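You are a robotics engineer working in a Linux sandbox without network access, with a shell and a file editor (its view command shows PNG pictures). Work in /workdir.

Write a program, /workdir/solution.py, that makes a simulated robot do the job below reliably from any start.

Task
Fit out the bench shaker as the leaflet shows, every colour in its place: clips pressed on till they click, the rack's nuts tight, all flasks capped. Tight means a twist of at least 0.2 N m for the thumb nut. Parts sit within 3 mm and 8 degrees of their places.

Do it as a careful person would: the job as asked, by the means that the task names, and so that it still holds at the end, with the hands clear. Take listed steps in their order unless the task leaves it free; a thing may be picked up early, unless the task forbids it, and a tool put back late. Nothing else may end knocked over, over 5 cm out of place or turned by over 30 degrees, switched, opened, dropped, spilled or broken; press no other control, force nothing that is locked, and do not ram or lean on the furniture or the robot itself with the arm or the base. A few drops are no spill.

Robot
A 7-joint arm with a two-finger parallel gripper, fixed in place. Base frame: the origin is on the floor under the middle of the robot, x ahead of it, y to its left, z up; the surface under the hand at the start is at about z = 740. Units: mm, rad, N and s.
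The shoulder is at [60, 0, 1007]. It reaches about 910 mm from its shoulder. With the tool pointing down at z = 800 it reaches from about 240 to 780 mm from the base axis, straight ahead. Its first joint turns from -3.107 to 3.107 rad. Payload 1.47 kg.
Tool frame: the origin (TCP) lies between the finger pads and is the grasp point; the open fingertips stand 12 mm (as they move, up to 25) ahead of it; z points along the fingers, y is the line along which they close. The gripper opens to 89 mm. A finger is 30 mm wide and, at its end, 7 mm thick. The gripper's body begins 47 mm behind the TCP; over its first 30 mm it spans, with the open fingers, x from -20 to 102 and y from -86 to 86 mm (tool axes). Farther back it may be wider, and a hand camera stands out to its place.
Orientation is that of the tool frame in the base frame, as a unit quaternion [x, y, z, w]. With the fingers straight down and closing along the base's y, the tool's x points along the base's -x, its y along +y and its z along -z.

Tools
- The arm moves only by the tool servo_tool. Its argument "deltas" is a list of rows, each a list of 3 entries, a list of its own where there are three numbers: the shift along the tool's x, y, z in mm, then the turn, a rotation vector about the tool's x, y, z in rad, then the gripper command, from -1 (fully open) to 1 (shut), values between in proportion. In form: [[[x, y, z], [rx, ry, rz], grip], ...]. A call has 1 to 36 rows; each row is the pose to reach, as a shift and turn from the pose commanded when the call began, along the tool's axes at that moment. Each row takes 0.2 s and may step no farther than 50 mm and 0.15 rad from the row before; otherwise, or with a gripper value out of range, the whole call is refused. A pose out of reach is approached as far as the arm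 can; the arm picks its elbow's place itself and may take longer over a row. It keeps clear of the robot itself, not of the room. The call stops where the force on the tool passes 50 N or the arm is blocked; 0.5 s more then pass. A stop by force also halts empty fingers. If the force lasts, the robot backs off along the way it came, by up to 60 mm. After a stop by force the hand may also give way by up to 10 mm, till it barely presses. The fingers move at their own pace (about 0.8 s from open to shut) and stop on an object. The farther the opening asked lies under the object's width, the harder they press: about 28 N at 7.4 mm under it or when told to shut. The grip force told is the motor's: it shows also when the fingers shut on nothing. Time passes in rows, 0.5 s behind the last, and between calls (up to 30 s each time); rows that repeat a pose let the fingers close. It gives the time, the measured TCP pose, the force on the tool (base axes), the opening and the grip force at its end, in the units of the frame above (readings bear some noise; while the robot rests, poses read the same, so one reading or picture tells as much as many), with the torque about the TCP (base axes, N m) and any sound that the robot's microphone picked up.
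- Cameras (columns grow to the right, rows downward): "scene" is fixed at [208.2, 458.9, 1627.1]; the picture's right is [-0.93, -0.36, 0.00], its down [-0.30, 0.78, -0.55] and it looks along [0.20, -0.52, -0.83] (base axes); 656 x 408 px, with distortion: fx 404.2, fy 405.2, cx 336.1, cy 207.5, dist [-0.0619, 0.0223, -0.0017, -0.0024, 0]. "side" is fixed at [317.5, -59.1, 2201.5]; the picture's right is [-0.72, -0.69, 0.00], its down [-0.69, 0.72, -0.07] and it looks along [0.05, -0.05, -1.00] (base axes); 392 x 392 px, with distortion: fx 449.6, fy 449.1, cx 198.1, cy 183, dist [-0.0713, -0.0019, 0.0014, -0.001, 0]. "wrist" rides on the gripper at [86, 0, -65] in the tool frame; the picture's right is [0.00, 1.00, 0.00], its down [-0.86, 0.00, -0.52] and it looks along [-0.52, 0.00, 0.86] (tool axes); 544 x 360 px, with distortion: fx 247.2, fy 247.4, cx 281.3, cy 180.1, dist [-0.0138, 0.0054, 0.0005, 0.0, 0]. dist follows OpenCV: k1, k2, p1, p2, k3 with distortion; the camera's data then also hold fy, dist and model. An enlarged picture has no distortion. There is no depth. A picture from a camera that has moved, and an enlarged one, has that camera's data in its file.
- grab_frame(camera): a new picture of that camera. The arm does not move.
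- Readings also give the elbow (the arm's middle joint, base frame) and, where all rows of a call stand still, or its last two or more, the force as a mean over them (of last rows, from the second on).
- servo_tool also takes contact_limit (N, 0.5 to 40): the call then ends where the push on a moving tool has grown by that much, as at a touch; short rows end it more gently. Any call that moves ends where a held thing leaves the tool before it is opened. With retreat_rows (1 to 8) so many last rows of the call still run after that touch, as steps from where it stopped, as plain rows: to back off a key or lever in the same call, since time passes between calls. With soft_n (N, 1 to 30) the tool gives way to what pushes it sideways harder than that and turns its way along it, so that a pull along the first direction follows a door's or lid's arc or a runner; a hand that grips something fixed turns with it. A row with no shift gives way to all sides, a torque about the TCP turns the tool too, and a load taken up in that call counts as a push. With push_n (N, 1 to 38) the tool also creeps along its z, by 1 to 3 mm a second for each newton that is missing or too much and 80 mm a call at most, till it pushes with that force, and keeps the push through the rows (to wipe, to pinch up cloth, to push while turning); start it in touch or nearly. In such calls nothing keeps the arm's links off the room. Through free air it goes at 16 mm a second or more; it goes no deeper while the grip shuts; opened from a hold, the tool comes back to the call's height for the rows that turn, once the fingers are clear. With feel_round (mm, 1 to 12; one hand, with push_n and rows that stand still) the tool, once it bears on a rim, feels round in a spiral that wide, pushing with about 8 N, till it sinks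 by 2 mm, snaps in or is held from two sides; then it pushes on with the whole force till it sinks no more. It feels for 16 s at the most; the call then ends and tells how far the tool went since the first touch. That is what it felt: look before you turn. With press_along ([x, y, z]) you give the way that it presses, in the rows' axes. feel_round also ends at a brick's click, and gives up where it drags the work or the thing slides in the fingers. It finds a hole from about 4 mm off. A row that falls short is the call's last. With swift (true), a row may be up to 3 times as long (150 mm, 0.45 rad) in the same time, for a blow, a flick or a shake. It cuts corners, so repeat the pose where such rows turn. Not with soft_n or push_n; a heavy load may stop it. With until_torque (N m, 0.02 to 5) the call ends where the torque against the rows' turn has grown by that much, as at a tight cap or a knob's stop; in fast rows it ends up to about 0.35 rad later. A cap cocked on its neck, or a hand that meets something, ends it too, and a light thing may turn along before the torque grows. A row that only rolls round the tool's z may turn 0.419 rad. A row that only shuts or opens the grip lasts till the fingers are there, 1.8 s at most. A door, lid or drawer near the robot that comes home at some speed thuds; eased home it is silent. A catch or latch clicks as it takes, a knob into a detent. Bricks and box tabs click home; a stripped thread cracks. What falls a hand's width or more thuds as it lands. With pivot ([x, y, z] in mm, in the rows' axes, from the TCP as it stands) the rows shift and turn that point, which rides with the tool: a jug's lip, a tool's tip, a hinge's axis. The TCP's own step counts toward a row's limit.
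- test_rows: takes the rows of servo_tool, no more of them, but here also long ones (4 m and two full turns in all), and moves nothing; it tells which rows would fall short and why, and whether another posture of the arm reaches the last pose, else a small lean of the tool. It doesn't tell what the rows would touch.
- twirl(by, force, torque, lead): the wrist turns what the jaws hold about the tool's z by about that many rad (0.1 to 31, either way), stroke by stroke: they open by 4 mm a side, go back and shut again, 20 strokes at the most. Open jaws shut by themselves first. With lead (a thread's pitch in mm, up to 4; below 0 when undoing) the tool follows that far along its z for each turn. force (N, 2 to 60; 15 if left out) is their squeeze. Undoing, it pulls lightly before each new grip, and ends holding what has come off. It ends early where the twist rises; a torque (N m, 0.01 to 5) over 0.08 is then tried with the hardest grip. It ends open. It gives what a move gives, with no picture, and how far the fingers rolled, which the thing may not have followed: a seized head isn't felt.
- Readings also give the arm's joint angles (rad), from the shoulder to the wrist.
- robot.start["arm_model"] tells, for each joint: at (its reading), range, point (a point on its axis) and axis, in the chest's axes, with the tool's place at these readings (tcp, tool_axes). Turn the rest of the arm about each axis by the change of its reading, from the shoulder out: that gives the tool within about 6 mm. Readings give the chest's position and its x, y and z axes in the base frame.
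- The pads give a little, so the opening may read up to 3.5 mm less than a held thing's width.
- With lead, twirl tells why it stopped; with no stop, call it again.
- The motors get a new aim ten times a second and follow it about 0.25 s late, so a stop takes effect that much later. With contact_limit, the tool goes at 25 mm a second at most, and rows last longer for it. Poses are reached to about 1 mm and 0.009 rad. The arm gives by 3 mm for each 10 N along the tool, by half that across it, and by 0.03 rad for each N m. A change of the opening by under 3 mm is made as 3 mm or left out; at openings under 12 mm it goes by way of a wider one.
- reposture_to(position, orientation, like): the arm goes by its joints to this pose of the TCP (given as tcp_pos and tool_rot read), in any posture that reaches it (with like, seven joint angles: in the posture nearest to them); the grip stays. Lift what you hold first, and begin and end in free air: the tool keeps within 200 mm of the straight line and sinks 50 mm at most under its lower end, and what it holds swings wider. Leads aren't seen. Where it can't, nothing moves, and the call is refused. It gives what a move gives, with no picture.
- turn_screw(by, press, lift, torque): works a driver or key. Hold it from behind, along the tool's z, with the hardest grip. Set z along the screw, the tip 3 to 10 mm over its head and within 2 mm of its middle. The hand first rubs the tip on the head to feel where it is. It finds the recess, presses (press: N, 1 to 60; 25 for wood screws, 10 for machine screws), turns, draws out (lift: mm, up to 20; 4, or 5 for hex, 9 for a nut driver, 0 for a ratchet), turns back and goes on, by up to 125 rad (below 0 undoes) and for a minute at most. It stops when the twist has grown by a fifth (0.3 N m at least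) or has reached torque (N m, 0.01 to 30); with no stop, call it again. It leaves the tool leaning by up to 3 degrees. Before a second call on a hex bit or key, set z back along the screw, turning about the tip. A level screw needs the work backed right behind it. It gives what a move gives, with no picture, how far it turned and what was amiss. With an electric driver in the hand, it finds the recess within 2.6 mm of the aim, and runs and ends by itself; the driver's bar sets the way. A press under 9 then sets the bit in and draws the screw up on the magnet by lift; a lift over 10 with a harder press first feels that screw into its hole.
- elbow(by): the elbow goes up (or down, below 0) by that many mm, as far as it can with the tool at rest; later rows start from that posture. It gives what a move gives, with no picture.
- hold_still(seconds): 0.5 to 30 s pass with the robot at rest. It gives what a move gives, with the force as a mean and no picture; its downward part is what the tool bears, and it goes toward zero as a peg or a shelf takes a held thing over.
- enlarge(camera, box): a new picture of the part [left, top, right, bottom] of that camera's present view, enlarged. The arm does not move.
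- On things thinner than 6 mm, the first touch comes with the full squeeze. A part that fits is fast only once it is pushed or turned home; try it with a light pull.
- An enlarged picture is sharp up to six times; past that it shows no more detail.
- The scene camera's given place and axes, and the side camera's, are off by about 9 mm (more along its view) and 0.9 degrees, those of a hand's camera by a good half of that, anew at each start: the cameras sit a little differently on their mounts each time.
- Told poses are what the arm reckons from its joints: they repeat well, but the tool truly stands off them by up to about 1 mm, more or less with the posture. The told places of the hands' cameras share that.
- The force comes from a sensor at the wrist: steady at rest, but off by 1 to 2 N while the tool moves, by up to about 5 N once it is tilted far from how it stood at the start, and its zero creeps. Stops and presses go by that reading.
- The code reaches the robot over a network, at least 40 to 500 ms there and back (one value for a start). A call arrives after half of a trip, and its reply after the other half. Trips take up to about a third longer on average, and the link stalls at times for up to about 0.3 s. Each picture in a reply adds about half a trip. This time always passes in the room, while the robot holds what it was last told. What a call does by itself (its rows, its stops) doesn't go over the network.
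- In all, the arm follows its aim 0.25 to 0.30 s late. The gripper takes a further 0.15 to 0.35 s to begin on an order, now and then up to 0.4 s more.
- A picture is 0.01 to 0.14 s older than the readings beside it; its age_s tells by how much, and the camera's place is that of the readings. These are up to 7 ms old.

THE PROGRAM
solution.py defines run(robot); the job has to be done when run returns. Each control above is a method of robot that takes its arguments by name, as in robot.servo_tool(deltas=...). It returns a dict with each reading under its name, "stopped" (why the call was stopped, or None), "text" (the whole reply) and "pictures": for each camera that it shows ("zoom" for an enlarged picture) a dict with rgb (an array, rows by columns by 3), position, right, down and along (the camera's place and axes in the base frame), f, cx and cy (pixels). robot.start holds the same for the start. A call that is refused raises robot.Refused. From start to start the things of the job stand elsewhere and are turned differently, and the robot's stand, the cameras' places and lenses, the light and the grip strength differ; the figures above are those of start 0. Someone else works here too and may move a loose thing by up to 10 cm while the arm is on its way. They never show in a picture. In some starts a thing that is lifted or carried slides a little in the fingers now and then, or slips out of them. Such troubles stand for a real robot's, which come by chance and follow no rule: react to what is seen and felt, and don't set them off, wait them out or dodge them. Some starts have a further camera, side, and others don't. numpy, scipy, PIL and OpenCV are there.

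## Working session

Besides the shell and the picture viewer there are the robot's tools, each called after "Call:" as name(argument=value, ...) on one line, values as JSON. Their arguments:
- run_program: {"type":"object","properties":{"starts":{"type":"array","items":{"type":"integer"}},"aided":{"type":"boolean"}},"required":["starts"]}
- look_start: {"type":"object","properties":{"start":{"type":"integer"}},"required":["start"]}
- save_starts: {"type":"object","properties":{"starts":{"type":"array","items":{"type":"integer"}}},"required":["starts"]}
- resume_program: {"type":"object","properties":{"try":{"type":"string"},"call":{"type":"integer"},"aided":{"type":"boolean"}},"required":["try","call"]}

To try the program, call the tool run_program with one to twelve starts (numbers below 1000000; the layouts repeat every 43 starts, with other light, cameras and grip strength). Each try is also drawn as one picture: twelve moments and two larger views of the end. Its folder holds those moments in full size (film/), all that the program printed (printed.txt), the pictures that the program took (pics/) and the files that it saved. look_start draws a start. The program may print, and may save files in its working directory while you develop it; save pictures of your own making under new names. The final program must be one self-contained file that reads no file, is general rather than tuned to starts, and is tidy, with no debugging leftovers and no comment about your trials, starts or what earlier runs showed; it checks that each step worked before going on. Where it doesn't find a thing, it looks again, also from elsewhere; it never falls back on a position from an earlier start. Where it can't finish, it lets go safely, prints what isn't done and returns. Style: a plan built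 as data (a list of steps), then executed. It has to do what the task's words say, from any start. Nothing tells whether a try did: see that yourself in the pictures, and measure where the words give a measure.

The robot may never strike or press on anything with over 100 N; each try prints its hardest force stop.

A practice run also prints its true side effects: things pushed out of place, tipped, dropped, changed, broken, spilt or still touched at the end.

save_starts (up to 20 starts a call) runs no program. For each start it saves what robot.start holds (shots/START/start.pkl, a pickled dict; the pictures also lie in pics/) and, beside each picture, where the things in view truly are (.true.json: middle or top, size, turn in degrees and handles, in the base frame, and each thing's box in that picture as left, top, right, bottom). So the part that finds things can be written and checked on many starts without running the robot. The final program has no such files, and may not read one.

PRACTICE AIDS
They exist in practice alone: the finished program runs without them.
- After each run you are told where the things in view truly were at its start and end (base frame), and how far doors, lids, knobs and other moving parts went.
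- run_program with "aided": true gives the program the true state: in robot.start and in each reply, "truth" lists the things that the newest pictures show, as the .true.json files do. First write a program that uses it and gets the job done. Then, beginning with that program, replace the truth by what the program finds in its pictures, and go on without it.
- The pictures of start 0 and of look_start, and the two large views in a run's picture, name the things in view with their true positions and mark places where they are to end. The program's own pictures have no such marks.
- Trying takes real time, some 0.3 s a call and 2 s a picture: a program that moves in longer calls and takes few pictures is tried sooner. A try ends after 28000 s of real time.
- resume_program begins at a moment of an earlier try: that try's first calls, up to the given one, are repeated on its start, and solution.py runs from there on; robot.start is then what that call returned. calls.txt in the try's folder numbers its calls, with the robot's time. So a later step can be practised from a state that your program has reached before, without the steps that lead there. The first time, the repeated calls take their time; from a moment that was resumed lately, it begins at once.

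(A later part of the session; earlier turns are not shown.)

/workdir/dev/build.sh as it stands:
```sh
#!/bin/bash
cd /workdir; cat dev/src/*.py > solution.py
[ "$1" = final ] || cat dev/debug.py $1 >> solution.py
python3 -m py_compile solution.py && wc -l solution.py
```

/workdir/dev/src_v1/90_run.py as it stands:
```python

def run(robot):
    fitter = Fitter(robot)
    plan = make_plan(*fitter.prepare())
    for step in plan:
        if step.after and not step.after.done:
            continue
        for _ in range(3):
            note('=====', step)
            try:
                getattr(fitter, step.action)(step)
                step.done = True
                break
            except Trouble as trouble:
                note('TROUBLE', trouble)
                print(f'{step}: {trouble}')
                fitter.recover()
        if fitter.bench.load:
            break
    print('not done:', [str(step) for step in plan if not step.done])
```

```bash
cd /workdir && sed -n 135,165p dev/src/50_bench.py; cat dev/src/55_moves.py
```

```text
        tight, roomy, landing = relief.highest(5), relief.highest(14), relief.lowest(radius + 15)
        rough = (relief.highest(radius) - relief.lowest(radius)).clip(0, 35)
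        risk = np.zeros(size)
        for row, here in enumerate(places):
            tools = np.tile(np.eye(4), (*size[1:], 1, 1))
            tools[..., :3, :3], tools[..., :3, 3] = turned(row), here
            points, hanging = body @ turned(row).T, load @ turned(row).T
            cells, under = relief.cells(here[:, :1] + points), relief.cells(here + hanging.mean(0))
            blocked, close = (here[..., 2] < (heights[cells] - points[:, 2]).max(1, keepdims=True) + margin
                              for heights in (tight, roomy))
            drop = here[..., 2] + hanging[:, 2].min() - landing[under]
            x, y, _ = np.moveaxis(carry(inv(self.shaker.pose), here + hanging.mean(0)), -1, 0)
            astray = (x > 80) | (x < np.where(abs(y) > 215, -195, -60)) | (abs(y) > 410)
            risk[row] = np.where(blocked | (arm.stretch(tools) > STRETCH + 4), np.inf,
                                 1 + (drop / 30) ** 2 + rough[under] / 6 + 4 * close + 12 * astray)
        for row, lane, layer in (first, last):
            column = risk[row, lane, layer:]
            column[np.isinf(column) & (np.arange(len(column)) < 12)] = 5
        nodes = cheapest_way(risk, axes, first, last)
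        nodes = np.column_stack([np.interp(np.arange(-1, len(nodes), 0.5), range(len(nodes)), one) for one in nodes.T])
        nodes = gaussian_filter1d(nodes, 1.2, axis=0, mode='nearest')
        return [pose(goal[:3, 3] + (node - last) @ axes, turn_of(turned(node[0]))) for node in nodes] + [goal]

    def check_load(self):
        """Raises a trouble if the last move has ended with the fingers empty."""
        arm = self.arm
        if arm.reply['stopped']:
            arm.follow([arm.tool] * 2)
        if arm.opening < self.held_width - 5:
            raise Trouble(f'the {self.load} has slipped out of the fingers')

# ------------------------------------------------------------------ choosing how to hold

HOVER = 55.0                        # how far off a part the hand stops to look
JAW_ROOM = 13.0                     # how much wider than a part the fingers open
# Where on the pads a part is pinched: off their middle, from their end, and what that costs in firmness.
PAD_SPOTS = [(0, 13, 0), (0, 10, 0.7), (0, 7, 2), (-6, 6, 4), (6, 6, 4), (-9, 5, 7), (9, 5, 7)]


@dataclass(eq=False)
class Grasp:
    """The tool's pose in a part's frame as it takes hold, and once it holds."""
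    taking: np.ndarray
    holding: np.ndarray
    pinch: np.ndarray               # the point of the part between the pads
    width: float
    cost: float


@dataclass
class Stand:
    """A pose of the tool at a part, and one a little way off from which it is approached."""
    cost: float = np.inf
    tool: np.ndarray = None
    hover: np.ndarray = None


@dataclass
class Move:
    cost: float = np.inf
    grasp: Grasp = None
    start: Stand = None
    place: np.ndarray = None        # the part's pose at the end


@lru_cache(maxsize=None)
def grasps_of(shape):
    """All grasps in which the hand touches the part with the pads alone."""
    part, grasps = Solids([(np.eye(4), shape.solids)]), []
    for grip, lean, (across, bite, cost) in itertools.product(HANDLING[shape].grips, range(-175, 181, 5), PAD_SPOTS):
        hand = tool_pose((0, 0, 0), 0, deg(lean)) @ shift(across, 0, bite - tip_ahead(grip.width))
        taking, holding = grip.frame @ pose(turn=(grip.roll, 0, 0)) @ hand, grip.frame @ hand
        if part.distance(carry(holding, np.vstack(hand_skin(round(grip.width + 3))))) > 0.8:
            grasps.append(Grasp(taking, holding, grip.frame[:3, 3], grip.width, grip.cost + cost))
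    return grasps


@lru_cache(maxsize=None)
def turns_of(shape):
    """The turns that leave a shape unchanged."""
    return np.array([spin(angle) for angle in np.arange(0, 6.28, shape.period or deg(15))])


def backed_off(tools, distance):
    """The poses moved as straight up as they can be with the fingers staying on either side of a part."""
    up = (0, 0, 1) - tools[..., :3, 1] * tools[..., 2:3, 1]
    moved = tools.copy()
    moved[..., :3, 3] += distance * up / norm(up, axis=-1, keepdims=True).clip(1e-6)
    return moved


class Chooser:
    """Finds the handiest way to take a part to a place, given the room that there is."""

    def __init__(self, bench, part):
        self.bench, self.arm, self.part = bench, bench.arm, part
        self.room = bench.room(part)
        self.twist = self.arm.bearings(self.arm.tool)[3]
        self.known = {}

    def stand(self, tools, opening, slanting=False):
        """The handiest of the tool's poses; with `slanting` it may also be approached along the fingers."""
        best = Stand()
        for hovers, extra in [(backed_off(tools, HOVER), 0), (tools @ shift(z=-HOVER), 6)][:1 + slanting]:
            strains = extra + (self.arm.strain(tools, self.twist) + self.arm.strain(hovers, self.twist)) / 2
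            for k in np.argsort(strains):
                cramp = 0.0
                for share in (0, 0.5, 1):
                    if strains[k] + cramp < best.cost:
                        tips, rest = self.room(tools[k] + share * (hovers[k] - tools[k]), opening)
                        cramp = max(cramp, np.inf if tips < 1.2 or rest < 2 else
                                    max(7 - tips, 0) ** 2 / 3 + max(14 - rest, 0) ** 2 / 8)
                if strains[k] + cramp < best.cost:
                    best = Stand(strains[k] + cramp, tools[k], hovers[k])
        return best

    def stand_at(self, place, grasp, taking):
        key = place.tobytes(), grasp, taking, self.twist
            tools = place @ turns_of(self.part.shape) @ (grasp.taking if taking else grasp.holding)
            self.known[key] = self.stand(tools, grasp.width + JAW_ROOM, slanting=taking)

    def direct(self, start, end, grasps, limit=np.inf):
        """The best move from one pose of the part to another; with no start, of the part that is held."""
        def least_cost(grasp):
            lean = np.arccos(np.clip(-grasp.holding[2, 2], -1, 1))
            return grasp.cost + sum(abs(tilt_between(one, np.eye(4)) - lean) for one in ends) / deg(8)

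        ends = [one for one in (start, end) if one is not None]
        best = Move(limit)
        for bound, grasp in sorted(((least_cost(one), one) for one in grasps), key=lambda pair: pair[0]):
            if bound >= best.cost:
                break
            first = Stand(0.0) if start is None else self.stand_at(start, grasp, True)
            if grasp.cost + first.cost < best.cost:
                last = self.stand_at(end, grasp, False)
                if grasp.cost + first.cost + last.cost < best.cost:
                    best = Move(grasp.cost + first.cost + last.cost, grasp, first, last.tool @ inv(grasp.holding))
        return best if best.grasp else Move()

    def spare_places(self):
        """Poses in which the part can be laid down on free ground, each with the pose in which it comes to rest."""
        bench, shape = self.bench, self.part.shape
        relief, handling = bench.relief(self.part), HANDLING[shape]
        spots = [carry(ground.pose, (x, y, 0)) for ground in (bench.shaker, *bench.trays)
                 for x in range(-140, 141, 10) for y in range(-130, 131, 10)]
        spots = np.array(spots)
        cells, radius = relief.cells(spots), min(norm(shape.corners - shape.middle, axis=1).max(), 45)
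        even = ((relief.highest(radius)[cells] < spots[:, 2] + 1.5) & (relief.lowest(radius + 10)[cells] > spots[:, 2] - 1.5))
        crowding = cv2.blur(relief.highest(12), (110, 110))[cells] - spots[:, 2]
        merit = crowding.clip(0) + norm(spots - self.part.middle, axis=1) / 15
        chosen = []
        for spot in spots[even][np.argsort(merit[even])]:
            if len(chosen) < 5 and all(norm(spot - other) > 70 for other in chosen):
                chosen.append(spot)

        def laid(spot, azimuth, tilt):
            attitude = spin(azimuth) @ tip(deg(tilt)) @ spin(handling.lying_turn) @ pose(-shape.middle)
            return pose(spot - (0, 0, carry(attitude, shape.skin)[:, 2].min())) @ attitude

        for spot, (tilt, rest) in itertools.product(chosen, handling.stances):
            for azimuth in np.arange(0, 6.28 if tilt % 180 else shape.period + 0.01, deg(30)):
                place = laid(spot, azimuth, tilt)
                points = carry(place, shape.skin)
                if (relief.highest(4)[relief.cells(points)] < points[:, 2] + 1.5).all():
                    yield place, laid(spot, azimuth, rest)
        for kind, place in bench.berths:
            if kind is shape and place[2, 3] < bench.shaker.at[2] and all(
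                    one is self.part or norm(one.at - place[:3, 3]) > 10 for one in bench.stock(shape)):
                yield place, place

    def by_way_of_rest(self, start, seat, grasps, limit):
        """The best move to a spare place from where a new grip takes the part on to its seat."""
        best = Move(limit)
        for place, rest in self.spare_places():
            extra = 10 + tilt_between(place, rest) / deg(3)
            move = self.direct(start, place, grasps, best.cost - extra)
            if move.grasp:
                move.cost += extra
                move.cost += min(self.direct(rest, seat, grasps_of(self.part.shape), best.cost - move.cost).cost, 150)
                best = min(best, move, key=lambda one: one.cost)
        return best if best.grasp else Move()

    def choose(self, seat, held=None):
        """The best move toward the seat that the robot can follow; with `held`, a move to lay that grasp's load aside."""
        arm, part = self.arm, self.part
        start, grasps = (None, [held]) if held else (part.pose, grasps_of(part.shape))
        for _ in range(10):
            self.twist, self.known = arm.bearings(arm.tool)[3], {}
            move = Move() if held else self.direct(start, seat, grasps)
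            if move.cost > 60:
                move = min(move, self.by_way_of_rest(start, seat, grasps, move.cost), key=lambda one: one.cost)
            if move.grasp is None:
                break
            there = [] if held else arm.way(self.bench.high_way(move.start.hover), 60.0, 0.3) + [move.start.tool]
            self.twist = arm.bearings(there[-1])[3] if there else self.twist
            last = self.stand_at(move.place, move.grasp, False)
            move.place = last.tool @ inv(move.grasp.holding)
            corners = [arm.bearings(one) for one in (move.start.hover if there else arm.tool, last.hover, last.tool)]
            note('move', part, 'cost', round(move.cost, 1), 'lean', np.degrees(np.arctan2(move.grasp.holding[2, 0], -move.grasp.holding[2, 2])).round(), 'gcost', move.grasp.cost, 'from', np.degrees(corners[0][3:]).round(), 'to', np.degrees(corners[2][3:]).round(), 'place', (inv(self.bench.shaker.pose) @ move.place)[:3, 3], 'tilt', np.degrees(tilt_between(move.place, np.eye(4))).round())
            if arm.can_follow(there + arm.way(corners, 40.0, 0.2)):
                return move
            arm.out_of_reach.append(last.tool if held or arm.can_follow(there) else move.start.tool)
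        raise Trouble(f'the hand finds no way to move the {part}')
```

```bash
cd /workdir && cat dev/src/60_job.py dev/src/90_run.py; cat dev/lib.py; dev/build.sh
```

```text
# ------------------------------------------------------------------ the job

SET_DOWN = 8.0                      # the push with which a part is set down
PRESSES = (24, 32, 38)              # the pushes that are tried on a clip, one after the other
NUT_TORQUE = 0.32
NUT_PITCH = 1.25
ATTEMPTS = 10


@dataclass(eq=False)
class Step:
    action: str                     # a method of Fitter
    shape: Shape
    seat: np.ndarray                # the part's place, in the shaker's frame
    colour: str = ''
    after: 'Step' = None            # the step that it builds on
    part: Thing = None
    clicked: bool = False
    done: bool = False

    def __str__(self):
        return ' '.join(filter(None, (self.action, 'the', self.colour, self.shape.name)))


def make_plan(tube_colours, flask_colours):
    """The leaflet's steps in their order; each row is filled from the end that is farther from its tray."""
    rack_line = THREADED_STUDS[0][0]
    rack = Step('mount', RACK, shift(rack_line) @ spin(np.pi / 2))
    plan, clips = [rack], []
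    for stud in THREADED_STUDS[::-1]:
        nut = Step('mount', NUT, shift(*stud, 13.0), after=rack)
        plan += [nut, Step('tighten', NUT, shift(*stud, 6.2), after=nut)]
    for stud in SNAP_STUDS:
        clips.append(Step('mount', CLIP, shift(*stud, 2.0)))
        plan += [clips[-1], Step('press', CLIP, shift(*stud), after=clips[-1])]
    tubes = [Step('mount', TUBE, shift(rack_line, y, 5.5), colour, rack) for y, colour in zip(SOCKETS, tube_colours)]
    flasks = [Step('mount', FLASK, clip.seat @ shift(z=6.0), colour, clip) for clip, colour in zip(clips, flask_colours)]
    caps = [Step('mount', CAP, flask.seat @ shift(z=58.5), flask.colour, flask) for flask in flasks]
    return plan + tubes[::-1] + flasks + caps[::-1]


class Fitter:
    """Carries out the steps."""

    def __init__(self, robot):
        self.bench = Bench(robot)
        self.arm = self.bench.arm
        self.grasp = None           # in which the load is held

    def prepare(self):
        """Finds the shaker, reads the leaflet and finds the parts; returns the plan."""
        bench = self.bench
        bench.shaker = bench.find_shaker()
        bench.calibrate_camera()
        plan = make_plan(*bench.read_leaflet())
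        bench.berths = [(step.shape, self.seat_of(step)) for step in plan if step.action == 'mount']
        bench.take_stock()
        note('cal', bench.shaker.at, np.degrees(yaw_of(bench.shaker.pose)).round(2), self.arm.mount_error[:3, 3], turn_of(self.arm.mount_error) * 1000)
        note([(str(p), round(p.quality, 2)) for p in bench.parts], len(bench.parts))
        return plan

    def seat_of(self, step):
        return self.bench.shaker.pose @ step.seat

    # -- picking and placing

    def loose_part(self, step):
        """The part for a step: of the right kind and colour, not mounted yet, and the nearest to its seat."""
        bench, seat = self.bench, self.seat_of(step)[:3, 3]
        loose = [part for part in bench.stock(step.shape) if part.colour == step.colour and part not in bench.shaker.riders]
        part = min(loose, key=lambda one: norm(one.at - seat), default=None) or bench.hunt(step.shape, step.colour, seat)
        if part is None:
            raise Trouble('it is not to be found')
        return part

    def approach(self, part, move):
        """Sets the open fingers round the part, looking on the way whether it is still there."""
        bench, arm, expected = self.bench, self.arm, part.pose
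        tool, hover = inv(expected) @ move.start.tool, inv(expected) @ move.start.hover
        arm.grip(move.grasp.width + JAW_ROOM)
        bench.travel(move.start.hover)
        seen = bench.sight(part, 8.0)
        note('hover', part, 'q', round(part.quality, 2), 'off', (inv(expected) @ part.pose)[:3, 3], truth_off(part))
        if not seen:
            bench.find_again(part)
        if not seen or norm(part.at - expected[:3, 3]) > 4:
            raise Trouble(f'the {part} is not where it was')
        expected = part.pose
        arm.go(expected @ hover)
        arm.go(expected @ tool, 4.5, contact_limit=5)
        seen = bench.sight(part, 4.0)
        miss = norm((inv(part.pose @ tool) @ arm.tool)[:3, 3])
        note('low', part, 'q', round(part.quality, 2), 'off', (inv(expected) @ part.pose)[:3, 3], 'tool off', (inv(part.pose @ tool) @ arm.tool)[:3, 3])
        if not seen or miss > 3.5:
            arm.go(expected @ hover)
            bench.find_again(part, close_by=True)
            raise Trouble(f'the fingers have not got round the {part}')

    def pick(self, part, move):
        bench, arm, grasp = self.bench, self.arm, move.grasp
        self.approach(part, move)
        arm.grip(0)
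        note('grip', arm.opening, arm.reply['finger_force'], arm.reply['contact_force'])
        way_out = (move.start.hover - move.start.tool)[:3, 3]
        if abs(arm.opening - grasp.width) > 4.5:
            arm.grip(grasp.width + JAW_ROOM)
            arm.go(pose(way_out) @ arm.tool, 10.0)
            bench.find_again(part, close_by=True)
            raise Trouble(f'the fingers have not closed on the {part} as they should')
        turn = min(turns_of(part.shape), key=lambda one: norm(turn_of(inv(part.pose @ one @ grasp.taking) @ arm.tool)))
        found = carry(inv(arm.tool) @ part.pose @ turn, grasp.pinch) - carry(inv(grasp.holding), grasp.pinch)
        bench.load, bench.hold, bench.held_width = part, pose(found * (1, 0, 1)) @ inv(grasp.holding), arm.opening
        self.grasp = grasp
        if way_out[2] < 0.99 * HOVER:
            arm.go(pose(0.7 * way_out) @ arm.tool, 5.0, contact_limit=15)
            bench.check_load()

    def let_go(self):
        arm = self.arm
        arm.grip(self.bench.held_width + JAW_ROOM)
        self.bench.load = None
        arm.go(backed_off(arm.tool, HOVER), 10.0)

    def put(self, place):
        """Brings the load to a pose (in the shaker's frame), sets it down there and lets go."""
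        bench, arm, part = self.bench, self.arm, self.bench.load
        fits = any(kind is part.shape and norm((bench.shaker.pose @ place - berth)[:3, 3]) < 5 for kind, berth in bench.berths)
        entry = HANDLING[part.shape].entry * fits

        def goal(height):
            return above(bench.shaker.pose @ place @ inv(bench.hold), height)

        bench.bring(goal(entry + 12))
        for _ in range(3):
            for _ in range(3):
                bench.sight_load()
                if fits and place[2, 3] > -1:
                    bench.sight_shaker(place)
                miss = inv(bench.shaker.pose @ place) @ arm.tool @ bench.hold
                note('off', miss[:3, 3])
                arm.go(goal(entry + 6), 4.5, contact_limit=4)
                bench.check_load()
                if norm(miss[:2, 3]) < 1 or not fits:
                    break
            arm.lower(goal(0), SET_DOWN)
            bench.check_load()
            short = arm.tool[2, 3] - goal(0)[2, 3]
            note('down', (arm.tool - goal(0))[:3, 3], arm.reply['contact_force'], arm.reply['moment'])
            if short < 4 or not fits:
                part.move(bench.shaker.pose @ place)
                self.let_go()
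                return
            arm.go(goal(entry + 12), 5.0)
            bench.check_load()
        raise Trouble(f'the {part} does not go down into its place')

    def confirm(self, part, step):
        """Looks whether a part under the hand sits at a step's seat; if so, it counts as mounted there."""
        bench, seat = self.bench, self.seat_of(step)
        seen = bench.sight(part, 4.0)
        note('placed', part, 'q', round(part.quality, 2), 'off', (inv(seat) @ part.pose)[:3, 3], truth_off(part))
        if not seen or norm(part.at - seat[:3, 3]) > 2.5:
            part = bench.find_again(part, close_by=True)
        if part is None or not sits_at(part, seat):
            raise Trouble('it does not sit in its place')
        self.attach(part, step)

    def attach(self, part, step):
        step.part = part
        if part not in self.bench.shaker.riders:
            self.bench.shaker.riders.append(part)

    def reach_over(self, part, height, opening):
        """Brings the upright hand over a mounted part and looks; returns the tool's pose for the fingertips at that height."""
        bench, arm = self.bench, self.arm
        arm.grip(opening)
        at, chooser = part.at + (0, 0, height + tip_ahead(opening)), Chooser(bench, part)
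        for lean in range(0, 7):
            tools = np.array([tool_pose(at, yaw_of(part.pose @ turn), deg(lean)) for turn in turns_of(part.shape)])
            stand = chooser.stand(tools, opening)
            if stand.cost < np.inf:
                break
        else:
            raise Trouble(f'the hand cannot get at the {part}')
        expected = part.pose
        bench.travel(above(stand.tool, 35))
        seen = bench.sight(part, 3.0)
        note('over', part, 'lean', lean, 'q', round(part.quality, 2), 'off', (inv(expected) @ part.pose)[:3, 3])
        if not seen:
            raise Trouble(f'the {part} is not in its place')
        return part.pose @ inv(expected) @ stand.tool

    # -- the steps

    def mount(self, step):
        """Takes a part to its seat; one that lies badly is first laid down for a better grip."""
        bench, arm = self.bench, self.arm
        for _ in range(4):
            part, seat = self.loose_part(step), self.seat_of(step)
            if sits_at(part, seat):
                return self.attach(part, step)
            move = Chooser(bench, part).choose(seat)
            self.pick(part, move)
            clicks = arm.clicks
            self.put(inv(bench.shaker.pose) @ move.place)
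            if sits_at(part, seat):
                step.clicked = arm.clicks > clicks
                return self.confirm(part, step)
            bench.find_again(part, close_by=True)
        raise Trouble('it does not come to lie so that it can be gripped for its place')

    def tighten(self, step):
        arm, nut, opening = self.arm, step.after.part, HANDLING[NUT].grips[0].width + JAW_ROOM
        arm.go(self.reach_over(nut, 30, opening), 4.0, contact_limit=5)
        for _ in range(6):
            reply = arm.read(arm.robot.twirl(by=25, force=15, torque=NUT_TORQUE, lead=NUT_PITCH))
            if tight := 'torque asked for' in reply['text']:
                break
        arm.grip(opening)
        arm.go(above(arm.tool, HOVER), 10.0)
        if not tight:
            raise Trouble('the twist has not risen as far as it should')
        nut.move(self.seat_of(step))
        self.confirm(nut, step)

    def press(self, step):
        arm, clip = self.arm, step.after.part
        if not step.after.clicked:
            tool = self.reach_over(clip, 7.5, 0)
            clicks = arm.clicks
            arm.go(above(tool, 6), 8.0, contact_limit=5)
            arm.lower(tool, 4)
            note('touch', arm.tool[:3, 3] - tool[:3, 3])
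            for force in PRESSES:
                if arm.clicks == clicks:
                    arm.follow([arm.tool] * 10, push_n=force, soft_n=4)
                    note('pressed', arm.tool[:3, 3] - tool[:3, 3], arm.reply['contact_force'])
            arm.go(above(arm.tool, 20), 4.0)
            arm.go(above(tool, HOVER))
            note('risen', arm.tool[:3, 3] - tool[:3, 3], arm.reply['contact_force'])
            if arm.clicks == clicks:
                raise Trouble('it has not clicked')
        clip.move(clip.pose @ shift(z=self.seat_of(step)[2, 3] - clip.at[2]))

    # -- carrying on

    def recover(self):
        """After a trouble: gets the hand empty and clear, and finds what it has lost or laid aside."""
        bench, arm, part = self.bench, self.arm, self.bench.load
        if part is not None:
            arm.follow([arm.tool] * 3)
            part.move(arm.tool @ bench.hold)
            note('LOST' if arm.opening < bench.held_width - 5 else 'ASIDE', part, part.at)
            if arm.opening < bench.held_width - 5:
                bench.load = None
                arm.go(above(arm.tool, HOVER), 10.0, contact_limit=10)
                arm.grip(FULLY_OPEN)
                bench.find_again(part)
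            else:
                self.lay_aside()
        if max(abs(arm.joints[2]), abs(arm.joints[4])) > 1.5:
            bench.travel(above(arm.tool, bench.top.at[2] + 330 - arm.tool[2, 3]))
            arm.unwind()

    def lay_aside(self):
        """Sets the load down on free ground or, failing that, on what is under it."""
        bench, arm, part = self.bench, self.arm, self.bench.load
        held = Grasp(inv(bench.hold), inv(bench.hold), self.grasp.pinch, bench.held_width, 0.0)
        seat = next(place for kind, place in bench.berths if kind is part.shape)
        try:
            self.put(inv(bench.shaker.pose) @ Chooser(bench, part).choose(seat, held).place)
        except Trouble:
            arm.go(above(arm.tool, -200), 3.0, contact_limit=4)
            part.move(arm.tool @ bench.hold)
            self.let_go()
        bench.find_again(part, close_by=True)

    def carry_out(self, step):
        for _ in range(ATTEMPTS):
            note('=====', step)
            try:
                if self.bench.load:
                    self.recover()
                getattr(self, step.action)(step)
                step.done = True
                return
            except (Trouble, self.arm.robot.Refused) as trouble:
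                note('TROUBLE', trouble)
                print(f'{step}: {trouble}')
                with suppress(Trouble, self.arm.robot.Refused):
                    self.recover()
            finally:
                self.arm.out_of_reach.clear()

    def withdraw(self):
        arm = self.arm
        azimuth, _, _, twist = arm.bearings(arm.tool)[:4]
        self.bench.travel(arm.pose_at(np.array([azimuth, 400, self.bench.top.at[2] + 330, twist, 0, 0, 0])))
        arm.grip(FULLY_OPEN)


def run(robot):
    fitter = Fitter(robot)
    plan = fitter.prepare()
    for step in plan:
        if step.after is None or step.after.done:
            fitter.carry_out(step)
    fitter.withdraw()
    print('not done:', [str(step) for step in plan if not step.done])
import os; os.environ["OPENBLAS_NUM_THREADS"]="1"
import glob,pickle,sys,numpy as np,cv2,time
np.set_printoptions(suppress=True,linewidth=200,precision=3)
exec(''.join(open(f).read() for f in sorted(glob.glob('/workdir/dev/src/*.py'))),globals())
TOLD=pose((86.4,-.58,-64.4)); TOLD[:3,:3]=np.array([[0,1,0],[-.8564,0,-.5163],[-.5163,0,.8564]]).T
def oldview(p,err=np.eye(4),opening=88.8):
    p=dict(p)
    if p.get('dist') is not None:
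        K=np.array([[p['f'],0,p['cx']],[0,p['fy'],p['cy']],[0,0,1]]); K2=K.copy(); K2[1,1]=p['f']
        m=cv2.initUndistortRectifyMap(K,np.array(p['dist']),None,K2,p['rgb'].shape[1::-1],cv2.CV_32FC1)
        p['rgb']=cv2.remap(p['rgb'],*m,cv2.INTER_CUBIC,None,cv2.BORDER_REPLICATE)
    v=View(p,np.eye(4),p.get('opening',opening),np.eye(4)); v.tool=v.camera@inv(TOLD); v.hand=(v.tool,v.hand[1]); v.camera=v.camera@err; v.tag=p.get('tag','')
    return v
def overlay(view,things,obstacles=(),sc=2,gam=.7,crop=None,text=''):
    im=(255*(view.rgb[:,:,::-1].clip(0,255)/255)**gam).astype(np.uint8)
    im=cv2.resize(im,None,fx=sc,fy=sc,interpolation=cv2.INTER_CUBIC)
    allp=[]
    for t in things:
        e=visible_edges(t,view,[o for o in obstacles if o[0] is not t.pose])
        if not len(e): continue
        px=(view.project(carry(t.pose,e))+.5)*sc-.5; allp.append(px.reshape(-1,2))
        for q in px[:,2]: cv2.circle(im,tuple((q*16).round().astype(int).tolist()),14,(0,0,255) if t.shape.name not in('cap','flask') else (255,0,255),-1,cv2.LINE_AA,4)
    if crop and allp:
        a=np.concatenate(allp); lo=(a.min(0)-crop).clip(0).astype(int); hi=(a.max(0)+crop).astype(int); im=im[lo[1]:hi[1],lo[0]:hi[0]]
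    if view.camera[2,1]>0: im=im[::-1,::-1]
    im=im.copy(); cv2.putText(im,text,(3,14),0,.5,(0,255,255),1)
    return im
def mont(ims,cols,f='/tmp/a.png',cell=None):
    if cell: ims=[cv2.resize(i,None,fx=min(cell[0]/i.shape[1],cell[1]/i.shape[0]),fy=min(cell[0]/i.shape[1],cell[1]/i.shape[0]),interpolation=cv2.INTER_AREA) for i in ims]
    h=max(i.shape[0] for i in ims); w=max(i.shape[1] for i in ims)
    M=np.zeros(((len(ims)+cols-1)//cols*h,cols*w,3),np.uint8)
    for k,i in enumerate(ims): M[k//cols*h:k//cols*h+i.shape[0],k%cols*w:k%cols*w+i.shape[1]]=i
    cv2.imwrite(f,M)

SHAPES={s.name:s for s in (SHAKER,RACK,NUT,CLIP,TUBE,FLASK,CAP,DRAWING,TRAY,CUP,PEG)}
def note(*a): print(*a)
def truth_off(p): return ''
def truth_of(p): return ''
def loadviews(run):
    V=pickle.load(open(f'/workdir/runs/{run}/views.pkl','rb'))
    return V
def mkview(d):
    p=dict(d['pic'],rgb=cv2.imdecode(d['pic']['rgb'],1))
    return View(p,d['tool'],d['opening'],d['err'])
def mkthings(d):
    T=[Thing(SHAPES[n],p,c) for n,c,p,_,_ in d['things']]
    for t,x in zip(T,d['things']):
        if x[4]: T[0].riders.append(t)
    return T
def mkfitter(d):
    f=Fitter.__new__(Fitter); b=Bench.__new__(Bench); a=Arm.__new__(Arm)
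    a.shoulder=np.array([60,0,1007.]); a.tool=d['tool']; a.opening=d['opening']; a.mount=TOLD; a.mount_error=d['err']
    az=np.arctan2(a.tool[1,3],a.tool[0,3]-60); a.joints=[0]*6+[np.pi-(yaw_of(a.tool)-az)%(2*np.pi)]; a.out_of_reach=[]; a.can_follow=lambda p: True
    T=mkthings(d); b.arm=a; b.shaker,b.drawing,b.parts=T[0],T[1],[t for t in T if t.shape in HANDLING]; b.trays=[t for t in T if t.shape is TRAY]; b.holders=[t for t in T if t.shape in (CUP,PEG)]; b.top=Thing(BENCH,T[0].pose@shift(z=-BENCH_DEPTH)); b.gone=set(); b.dark_grey=np.array([75.,73,70]); b.berths=[(s.shape,T[0].pose@s.seat) for s in make_plan(TUBE_COLOURS,FLASK_COLOURS) if s.action=='mount']+[(TUBE if t.shape is CUP else NUT,t.pose) for t in b.holders]; b.hold=d['hold']; b.load=next((t for t,x in zip(T,d['things']) if x[3]),None)
    f.bench,f.arm=b,a
    return f
def show(V,idx,sc=1.5,cols=3,cell=(520,350),fit=-1):
    ims=[]
    for i in idx:
        d=V[i]; v=mkview(d); T=mkthings(d); th=[]; tx=f"{i} {d['by']}"
        if d['fits'] and fit is not None:
            n,c,p,q,r=d['fits'][fit]; t=Thing(SHAPES[n],p,c); t.riders=[Thing(SHAPES[a],b) for a,b in r]; th=[t]; tx+=f' q{q:.2f}'
            obs=[o.body for o in T if not any(o.shape is x.shape and norm(o.at-x.at)<12 for x in [t,*t.riders])]
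        ims.append(overlay(v,th,obs if th else [],sc=sc,text=tx))
    mont(ims,cols,cell=cell)
1853 solution.py
```

Call:
run_program(starts=[10,18,26,3], aided=true)

```text
start 10: the program ran to its end; ended at 1707 s after 537 calls; force stops 0; side effects: none; picture: runs/016_start10/film.png
truly, at the start (base frame, mm): shaker tube rack middle [444.0, 177.0, 760.0], turned 1.0 degrees; white culture tube middle [502.0, 106.0, 794.0], turned -89.0 degrees; orange culture tube middle [334.0, 102.0, 794.0], turned -89.0 degrees; purple culture tube middle [558.0, 108.0, 794.0], turned -89.0 degrees; pink culture tube middle [446.0, 105.0, 794.0], turned -89.0 degrees; black culture tube middle [390.0, 104.0, 794.0], turned -89.0 degrees; red taped flask middle [555.0, -593.0, 784.0], turned -90.0 degrees; red slip cap middle [331.0, 30.0, 756.0], turned -89.0 degrees; yellow taped flask middle [345.0, -437.0, 784.0], turned -90.0 degrees; yellow slip cap middle [445.0, 33.0, 756.0], turned -89.0 degrees; green taped flask middle [555.0, -437.0, 784.0], turned -90.0 degrees; green slip cap middle [450.0, -515.0, 756.0], turned -90.0 degrees; blue taped flask middle [345.0, -593.0, 784.0], turned -90.0 degrees; blue slip cap middle [388.0, 31.0, 756.0], turned -89.0 degrees; thumb nut middle [509.0, 34.0, 765.0], turned -89.0 degrees; thumb nut middle [565.0, 36.0, 765.0], turned -89.0 degrees
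truly, at the end (base frame, mm): shaker tube rack middle [562.0, -199.0, 830.0], turned -90.0 degrees; white culture tube middle [561.0, -144.0, 869.0], turned -119.0 degrees; orange culture tube middle [562.0, -172.0, 869.0], turned -134.0 degrees; purple culture tube middle [562.0, -200.0, 869.0], turned -134.0 degrees; pink culture tube middle [562.0, -228.0, 869.0], turned -149.0 degrees; black culture tube middle [562.0, -256.0, 869.0], turned -134.0 degrees; red taped flask middle [468.0, -84.0, 862.0], turned -45.0 degrees; red slip cap middle [468.0, -84.0, 893.0], turned -135.0 degrees; yellow taped flask middle [467.0, -161.0, 862.0], turned -61.0 degrees; yellow slip cap middle [467.0, -162.0, 893.0], turned -119.0 degrees; green taped flask middle [468.0, -240.0, 862.0], turned -75.0 degrees; green slip cap middle [468.0, -240.0, 893.0], turned -76.0 degrees; blue taped flask middle [468.0, -318.0, 862.0], turned -60.0 degrees; blue slip cap middle [468.0, -318.0, 893.0], turned -148.0 degrees; thumb nut middle [562.0, -107.0, 840.0], turned -115.0 degrees; thumb nut middle [562.0, -293.0, 840.0], turned -144.0 degrees
not done: []

start 18: the program ran to its end; ended at 1535 s after 534 calls; force stops 0; side effects: none; picture: runs/016_start18/film.png
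truly, at the start (base frame, mm): shaker tube rack middle [147.0, 700.0, 760.0], turned 44.0 degrees; white culture tube middle [238.0, 688.0, 794.0], turned -46.0 degrees; orange culture tube middle [118.0, 570.0, 794.0], turned -46.0 degrees; purple culture tube middle [278.0, 727.0, 794.0], turned -46.0 degrees; pink culture tube middle [198.0, 649.0, 794.0], turned -46.0 degrees; black culture tube middle [158.0, 610.0, 794.0], turned -46.0 degrees; red taped flask middle [761.0, 211.0, 784.0], turned -45.0 degrees; red slip cap middle [165.0, 516.0, 756.0], turned -46.0 degrees; yellow taped flask middle [502.0, 173.0, 784.0], turned -45.0 degrees; yellow slip cap middle [247.0, 596.0, 756.0], turned -46.0 degrees; green taped flask middle [651.0, 321.0, 784.0], turned -45.0 degrees; green slip cap middle [632.0, 192.0, 756.0], turned -45.0 degrees; blue taped flask middle [612.0, 63.0, 784.0], turned -45.0 degrees; blue slip cap middle [206.0, 556.0, 756.0], turned -46.0 degrees; thumb nut middle [293.0, 641.0, 765.0], turned -46.0 degrees; thumb nut middle [333.0, 680.0, 765.0], turned -46.0 degrees
truly, at the end (base frame, mm): shaker tube rack middle [505.0, 503.0, 830.0], turned -45.0 degrees; white culture tube middle [465.0, 542.0, 869.0], turned -31.0 degrees; orange culture tube middle [485.0, 522.0, 869.0], turned -91.0 degrees; purple culture tube middle [504.0, 503.0, 869.0], turned -160.0 degrees; pink culture tube middle [524.0, 482.0, 869.0], turned -91.0 degrees; black culture tube middle [544.0, 462.0, 869.0], turned -76.0 degrees; red taped flask middle [355.0, 519.0, 862.0], turned 0.0 degrees; red slip cap middle [356.0, 520.0, 893.0], turned -91.0 degrees; yellow taped flask middle [410.0, 464.0, 862.0], turned -15.0 degrees; yellow slip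 cap middle [411.0, 465.0, 893.0], turned -61.0 degrees; green taped flask middle [466.0, 409.0, 862.0], turned -30.0 degrees; green slip cap middle [466.0, 409.0, 893.0], turned -30.0 degrees; blue taped flask middle [520.0, 353.0, 862.0], turned -17.0 degrees; blue slip cap middle [521.0, 354.0, 893.0], turned -91.0 degrees; thumb nut middle [438.0, 569.0, 840.0], turned -72.0 degrees; thumb nut middle [569.0, 438.0, 840.0], turned -42.0 degrees
not done: []

start 26: the program ran to its end; ended at 1574 s after 516 calls; force stops 0; side effects: none; picture: runs/016_start26/film.png
truly, at the start (base frame, mm): shaker tube rack middle [292.0, 556.0, 760.0], turned 45.0 degrees; white culture tube middle [383.0, 545.0, 794.0], turned -45.0 degrees; orange culture tube middle [264.0, 426.0, 794.0], turned -45.0 degrees; purple culture tube middle [422.0, 585.0, 794.0], turned -45.0 degrees; pink culture tube middle [343.0, 506.0, 794.0], turned -45.0 degrees; black culture tube middle [303.0, 466.0, 794.0], turned -45.0 degrees; red taped flask middle [918.0, 79.0, 784.0], turned -45.0 degrees; red slip cap middle [312.0, 373.0, 756.0], turned -45.0 degrees; yellow taped flask middle [659.0, 41.0, 784.0], turned -45.0 degrees; yellow slip cap middle [393.0, 453.0, 756.0], turned -45.0 degrees; green taped flask middle [808.0, 189.0, 784.0], turned -45.0 degrees; green slip cap middle [788.0, 60.0, 756.0], turned -45.0 degrees; blue taped flask middle [769.0, -69.0, 784.0], turned -45.0 degrees; blue slip cap middle [352.0, 413.0, 756.0], turned -45.0 degrees; thumb nut middle [438.0, 498.0, 765.0], turned -45.0 degrees; thumb nut middle [477.0, 538.0, 765.0], turned -45.0 degrees
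truly, at the end (base frame, mm): shaker tube rack middle [645.0, 362.0, 830.0], turned 135.0 degrees; white culture tube middle [605.0, 402.0, 869.0], turned -76.0 degrees; orange culture tube middle [626.0, 382.0, 869.0], turned -75.0 degrees; purple culture tube middle [645.0, 362.0, 869.0], turned -90.0 degrees; pink culture tube middle [666.0, 342.0, 869.0], turned -151.0 degrees; black culture tube middle [685.0, 323.0, 869.0], turned -15.0 degrees; red taped flask middle [496.0, 379.0, 862.0], turned -16.0 degrees; red slip cap middle [496.0, 379.0, 893.0], turned 16.0 degrees; yellow taped flask middle [551.0, 323.0, 862.0], turned -16.0 degrees; yellow slip cap middle [552.0, 324.0, 893.0], turned -105.0 degrees; green taped flask middle [607.0, 268.0, 862.0], turned -29.0 degrees; green slip cap middle [607.0, 269.0, 893.0], turned -15.0 degrees; blue taped flask middle [661.0, 213.0, 862.0], turned -15.0 degrees; blue slip cap middle [662.0, 214.0, 893.0], turned -135.0 degrees; thumb nut middle [579.0, 428.0, 840.0], turned -69.0 degrees; thumb nut middle [711.0, 296.0, 840.0], turned -87.0 degrees
not done: []

start 3: the program ran to its end; ended at 1546 s after 555 calls; force stops 0; side effects: none; picture: runs/016_start3/film.png
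truly, at the start (base frame, mm): shaker tube rack middle [157.0, 696.0, 760.0], turned 43.0 degrees; white culture tube middle [247.0, 682.0, 794.0], turned -47.0 degrees; orange culture tube middle [125.0, 567.0, 794.0], turned -47.0 degrees; purple culture tube middle [288.0, 721.0, 794.0], turned -47.0 degrees; pink culture tube middle [206.0, 644.0, 794.0], turned -47.0 degrees; black culture tube middle [166.0, 605.0, 794.0], turned -47.0 degrees; red taped flask middle [776.0, 220.0, 784.0], turned -45.0 degrees; red slip cap middle [172.0, 512.0, 756.0], turned -47.0 degrees; yellow taped flask middle [518.0, 182.0, 784.0], turned -45.0 degrees; yellow slip cap middle [254.0, 590.0, 756.0], turned -47.0 degrees; green taped flask middle [666.0, 331.0, 784.0], turned -45.0 degrees; green slip cap middle [647.0, 201.0, 756.0], turned -45.0 degrees; blue taped flask middle [628.0, 72.0, 784.0], turned -45.0 degrees; blue slip cap middle [213.0, 551.0, 756.0], turned -47.0 degrees; thumb nut middle [301.0, 634.0, 765.0], turned -47.0 degrees; thumb nut middle [342.0, 673.0, 765.0], turned -47.0 degrees
truly, at the end (base frame, mm): shaker tube rack middle [503.0, 503.0, 830.0], turned -45.0 degrees; white culture tube middle [464.0, 543.0, 869.0], turned -17.0 degrees; orange culture tube middle [484.0, 523.0, 869.0], turned -77.0 degrees; purple culture tube middle [503.0, 503.0, 869.0], turned -167.0 degrees; pink culture tube middle [523.0, 483.0, 869.0], turned -92.0 degrees; black culture tube middle [543.0, 464.0, 869.0], turned -77.0 degrees; red taped flask middle [355.0, 519.0, 862.0], turned 0.0 degrees; red slip cap middle [355.0, 520.0, 893.0], turned -61.0 degrees; yellow taped flask middle [410.0, 464.0, 862.0], turned -13.0 degrees; yellow slip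 cap middle [410.0, 464.0, 893.0], turned -32.0 degrees; green taped flask middle [465.0, 410.0, 862.0], turned -28.0 degrees; green slip cap middle [465.0, 409.0, 893.0], turned 0.0 degrees; blue taped flask middle [520.0, 355.0, 862.0], turned -15.0 degrees; blue slip cap middle [520.0, 355.0, 893.0], turned -167.0 degrees; thumb nut middle [438.0, 569.0, 840.0], turned -73.0 degrees; thumb nut middle [569.0, 438.0, 840.0], turned -43.0 degrees
mount the green flask: the green flask is not where it was
not done: []
```

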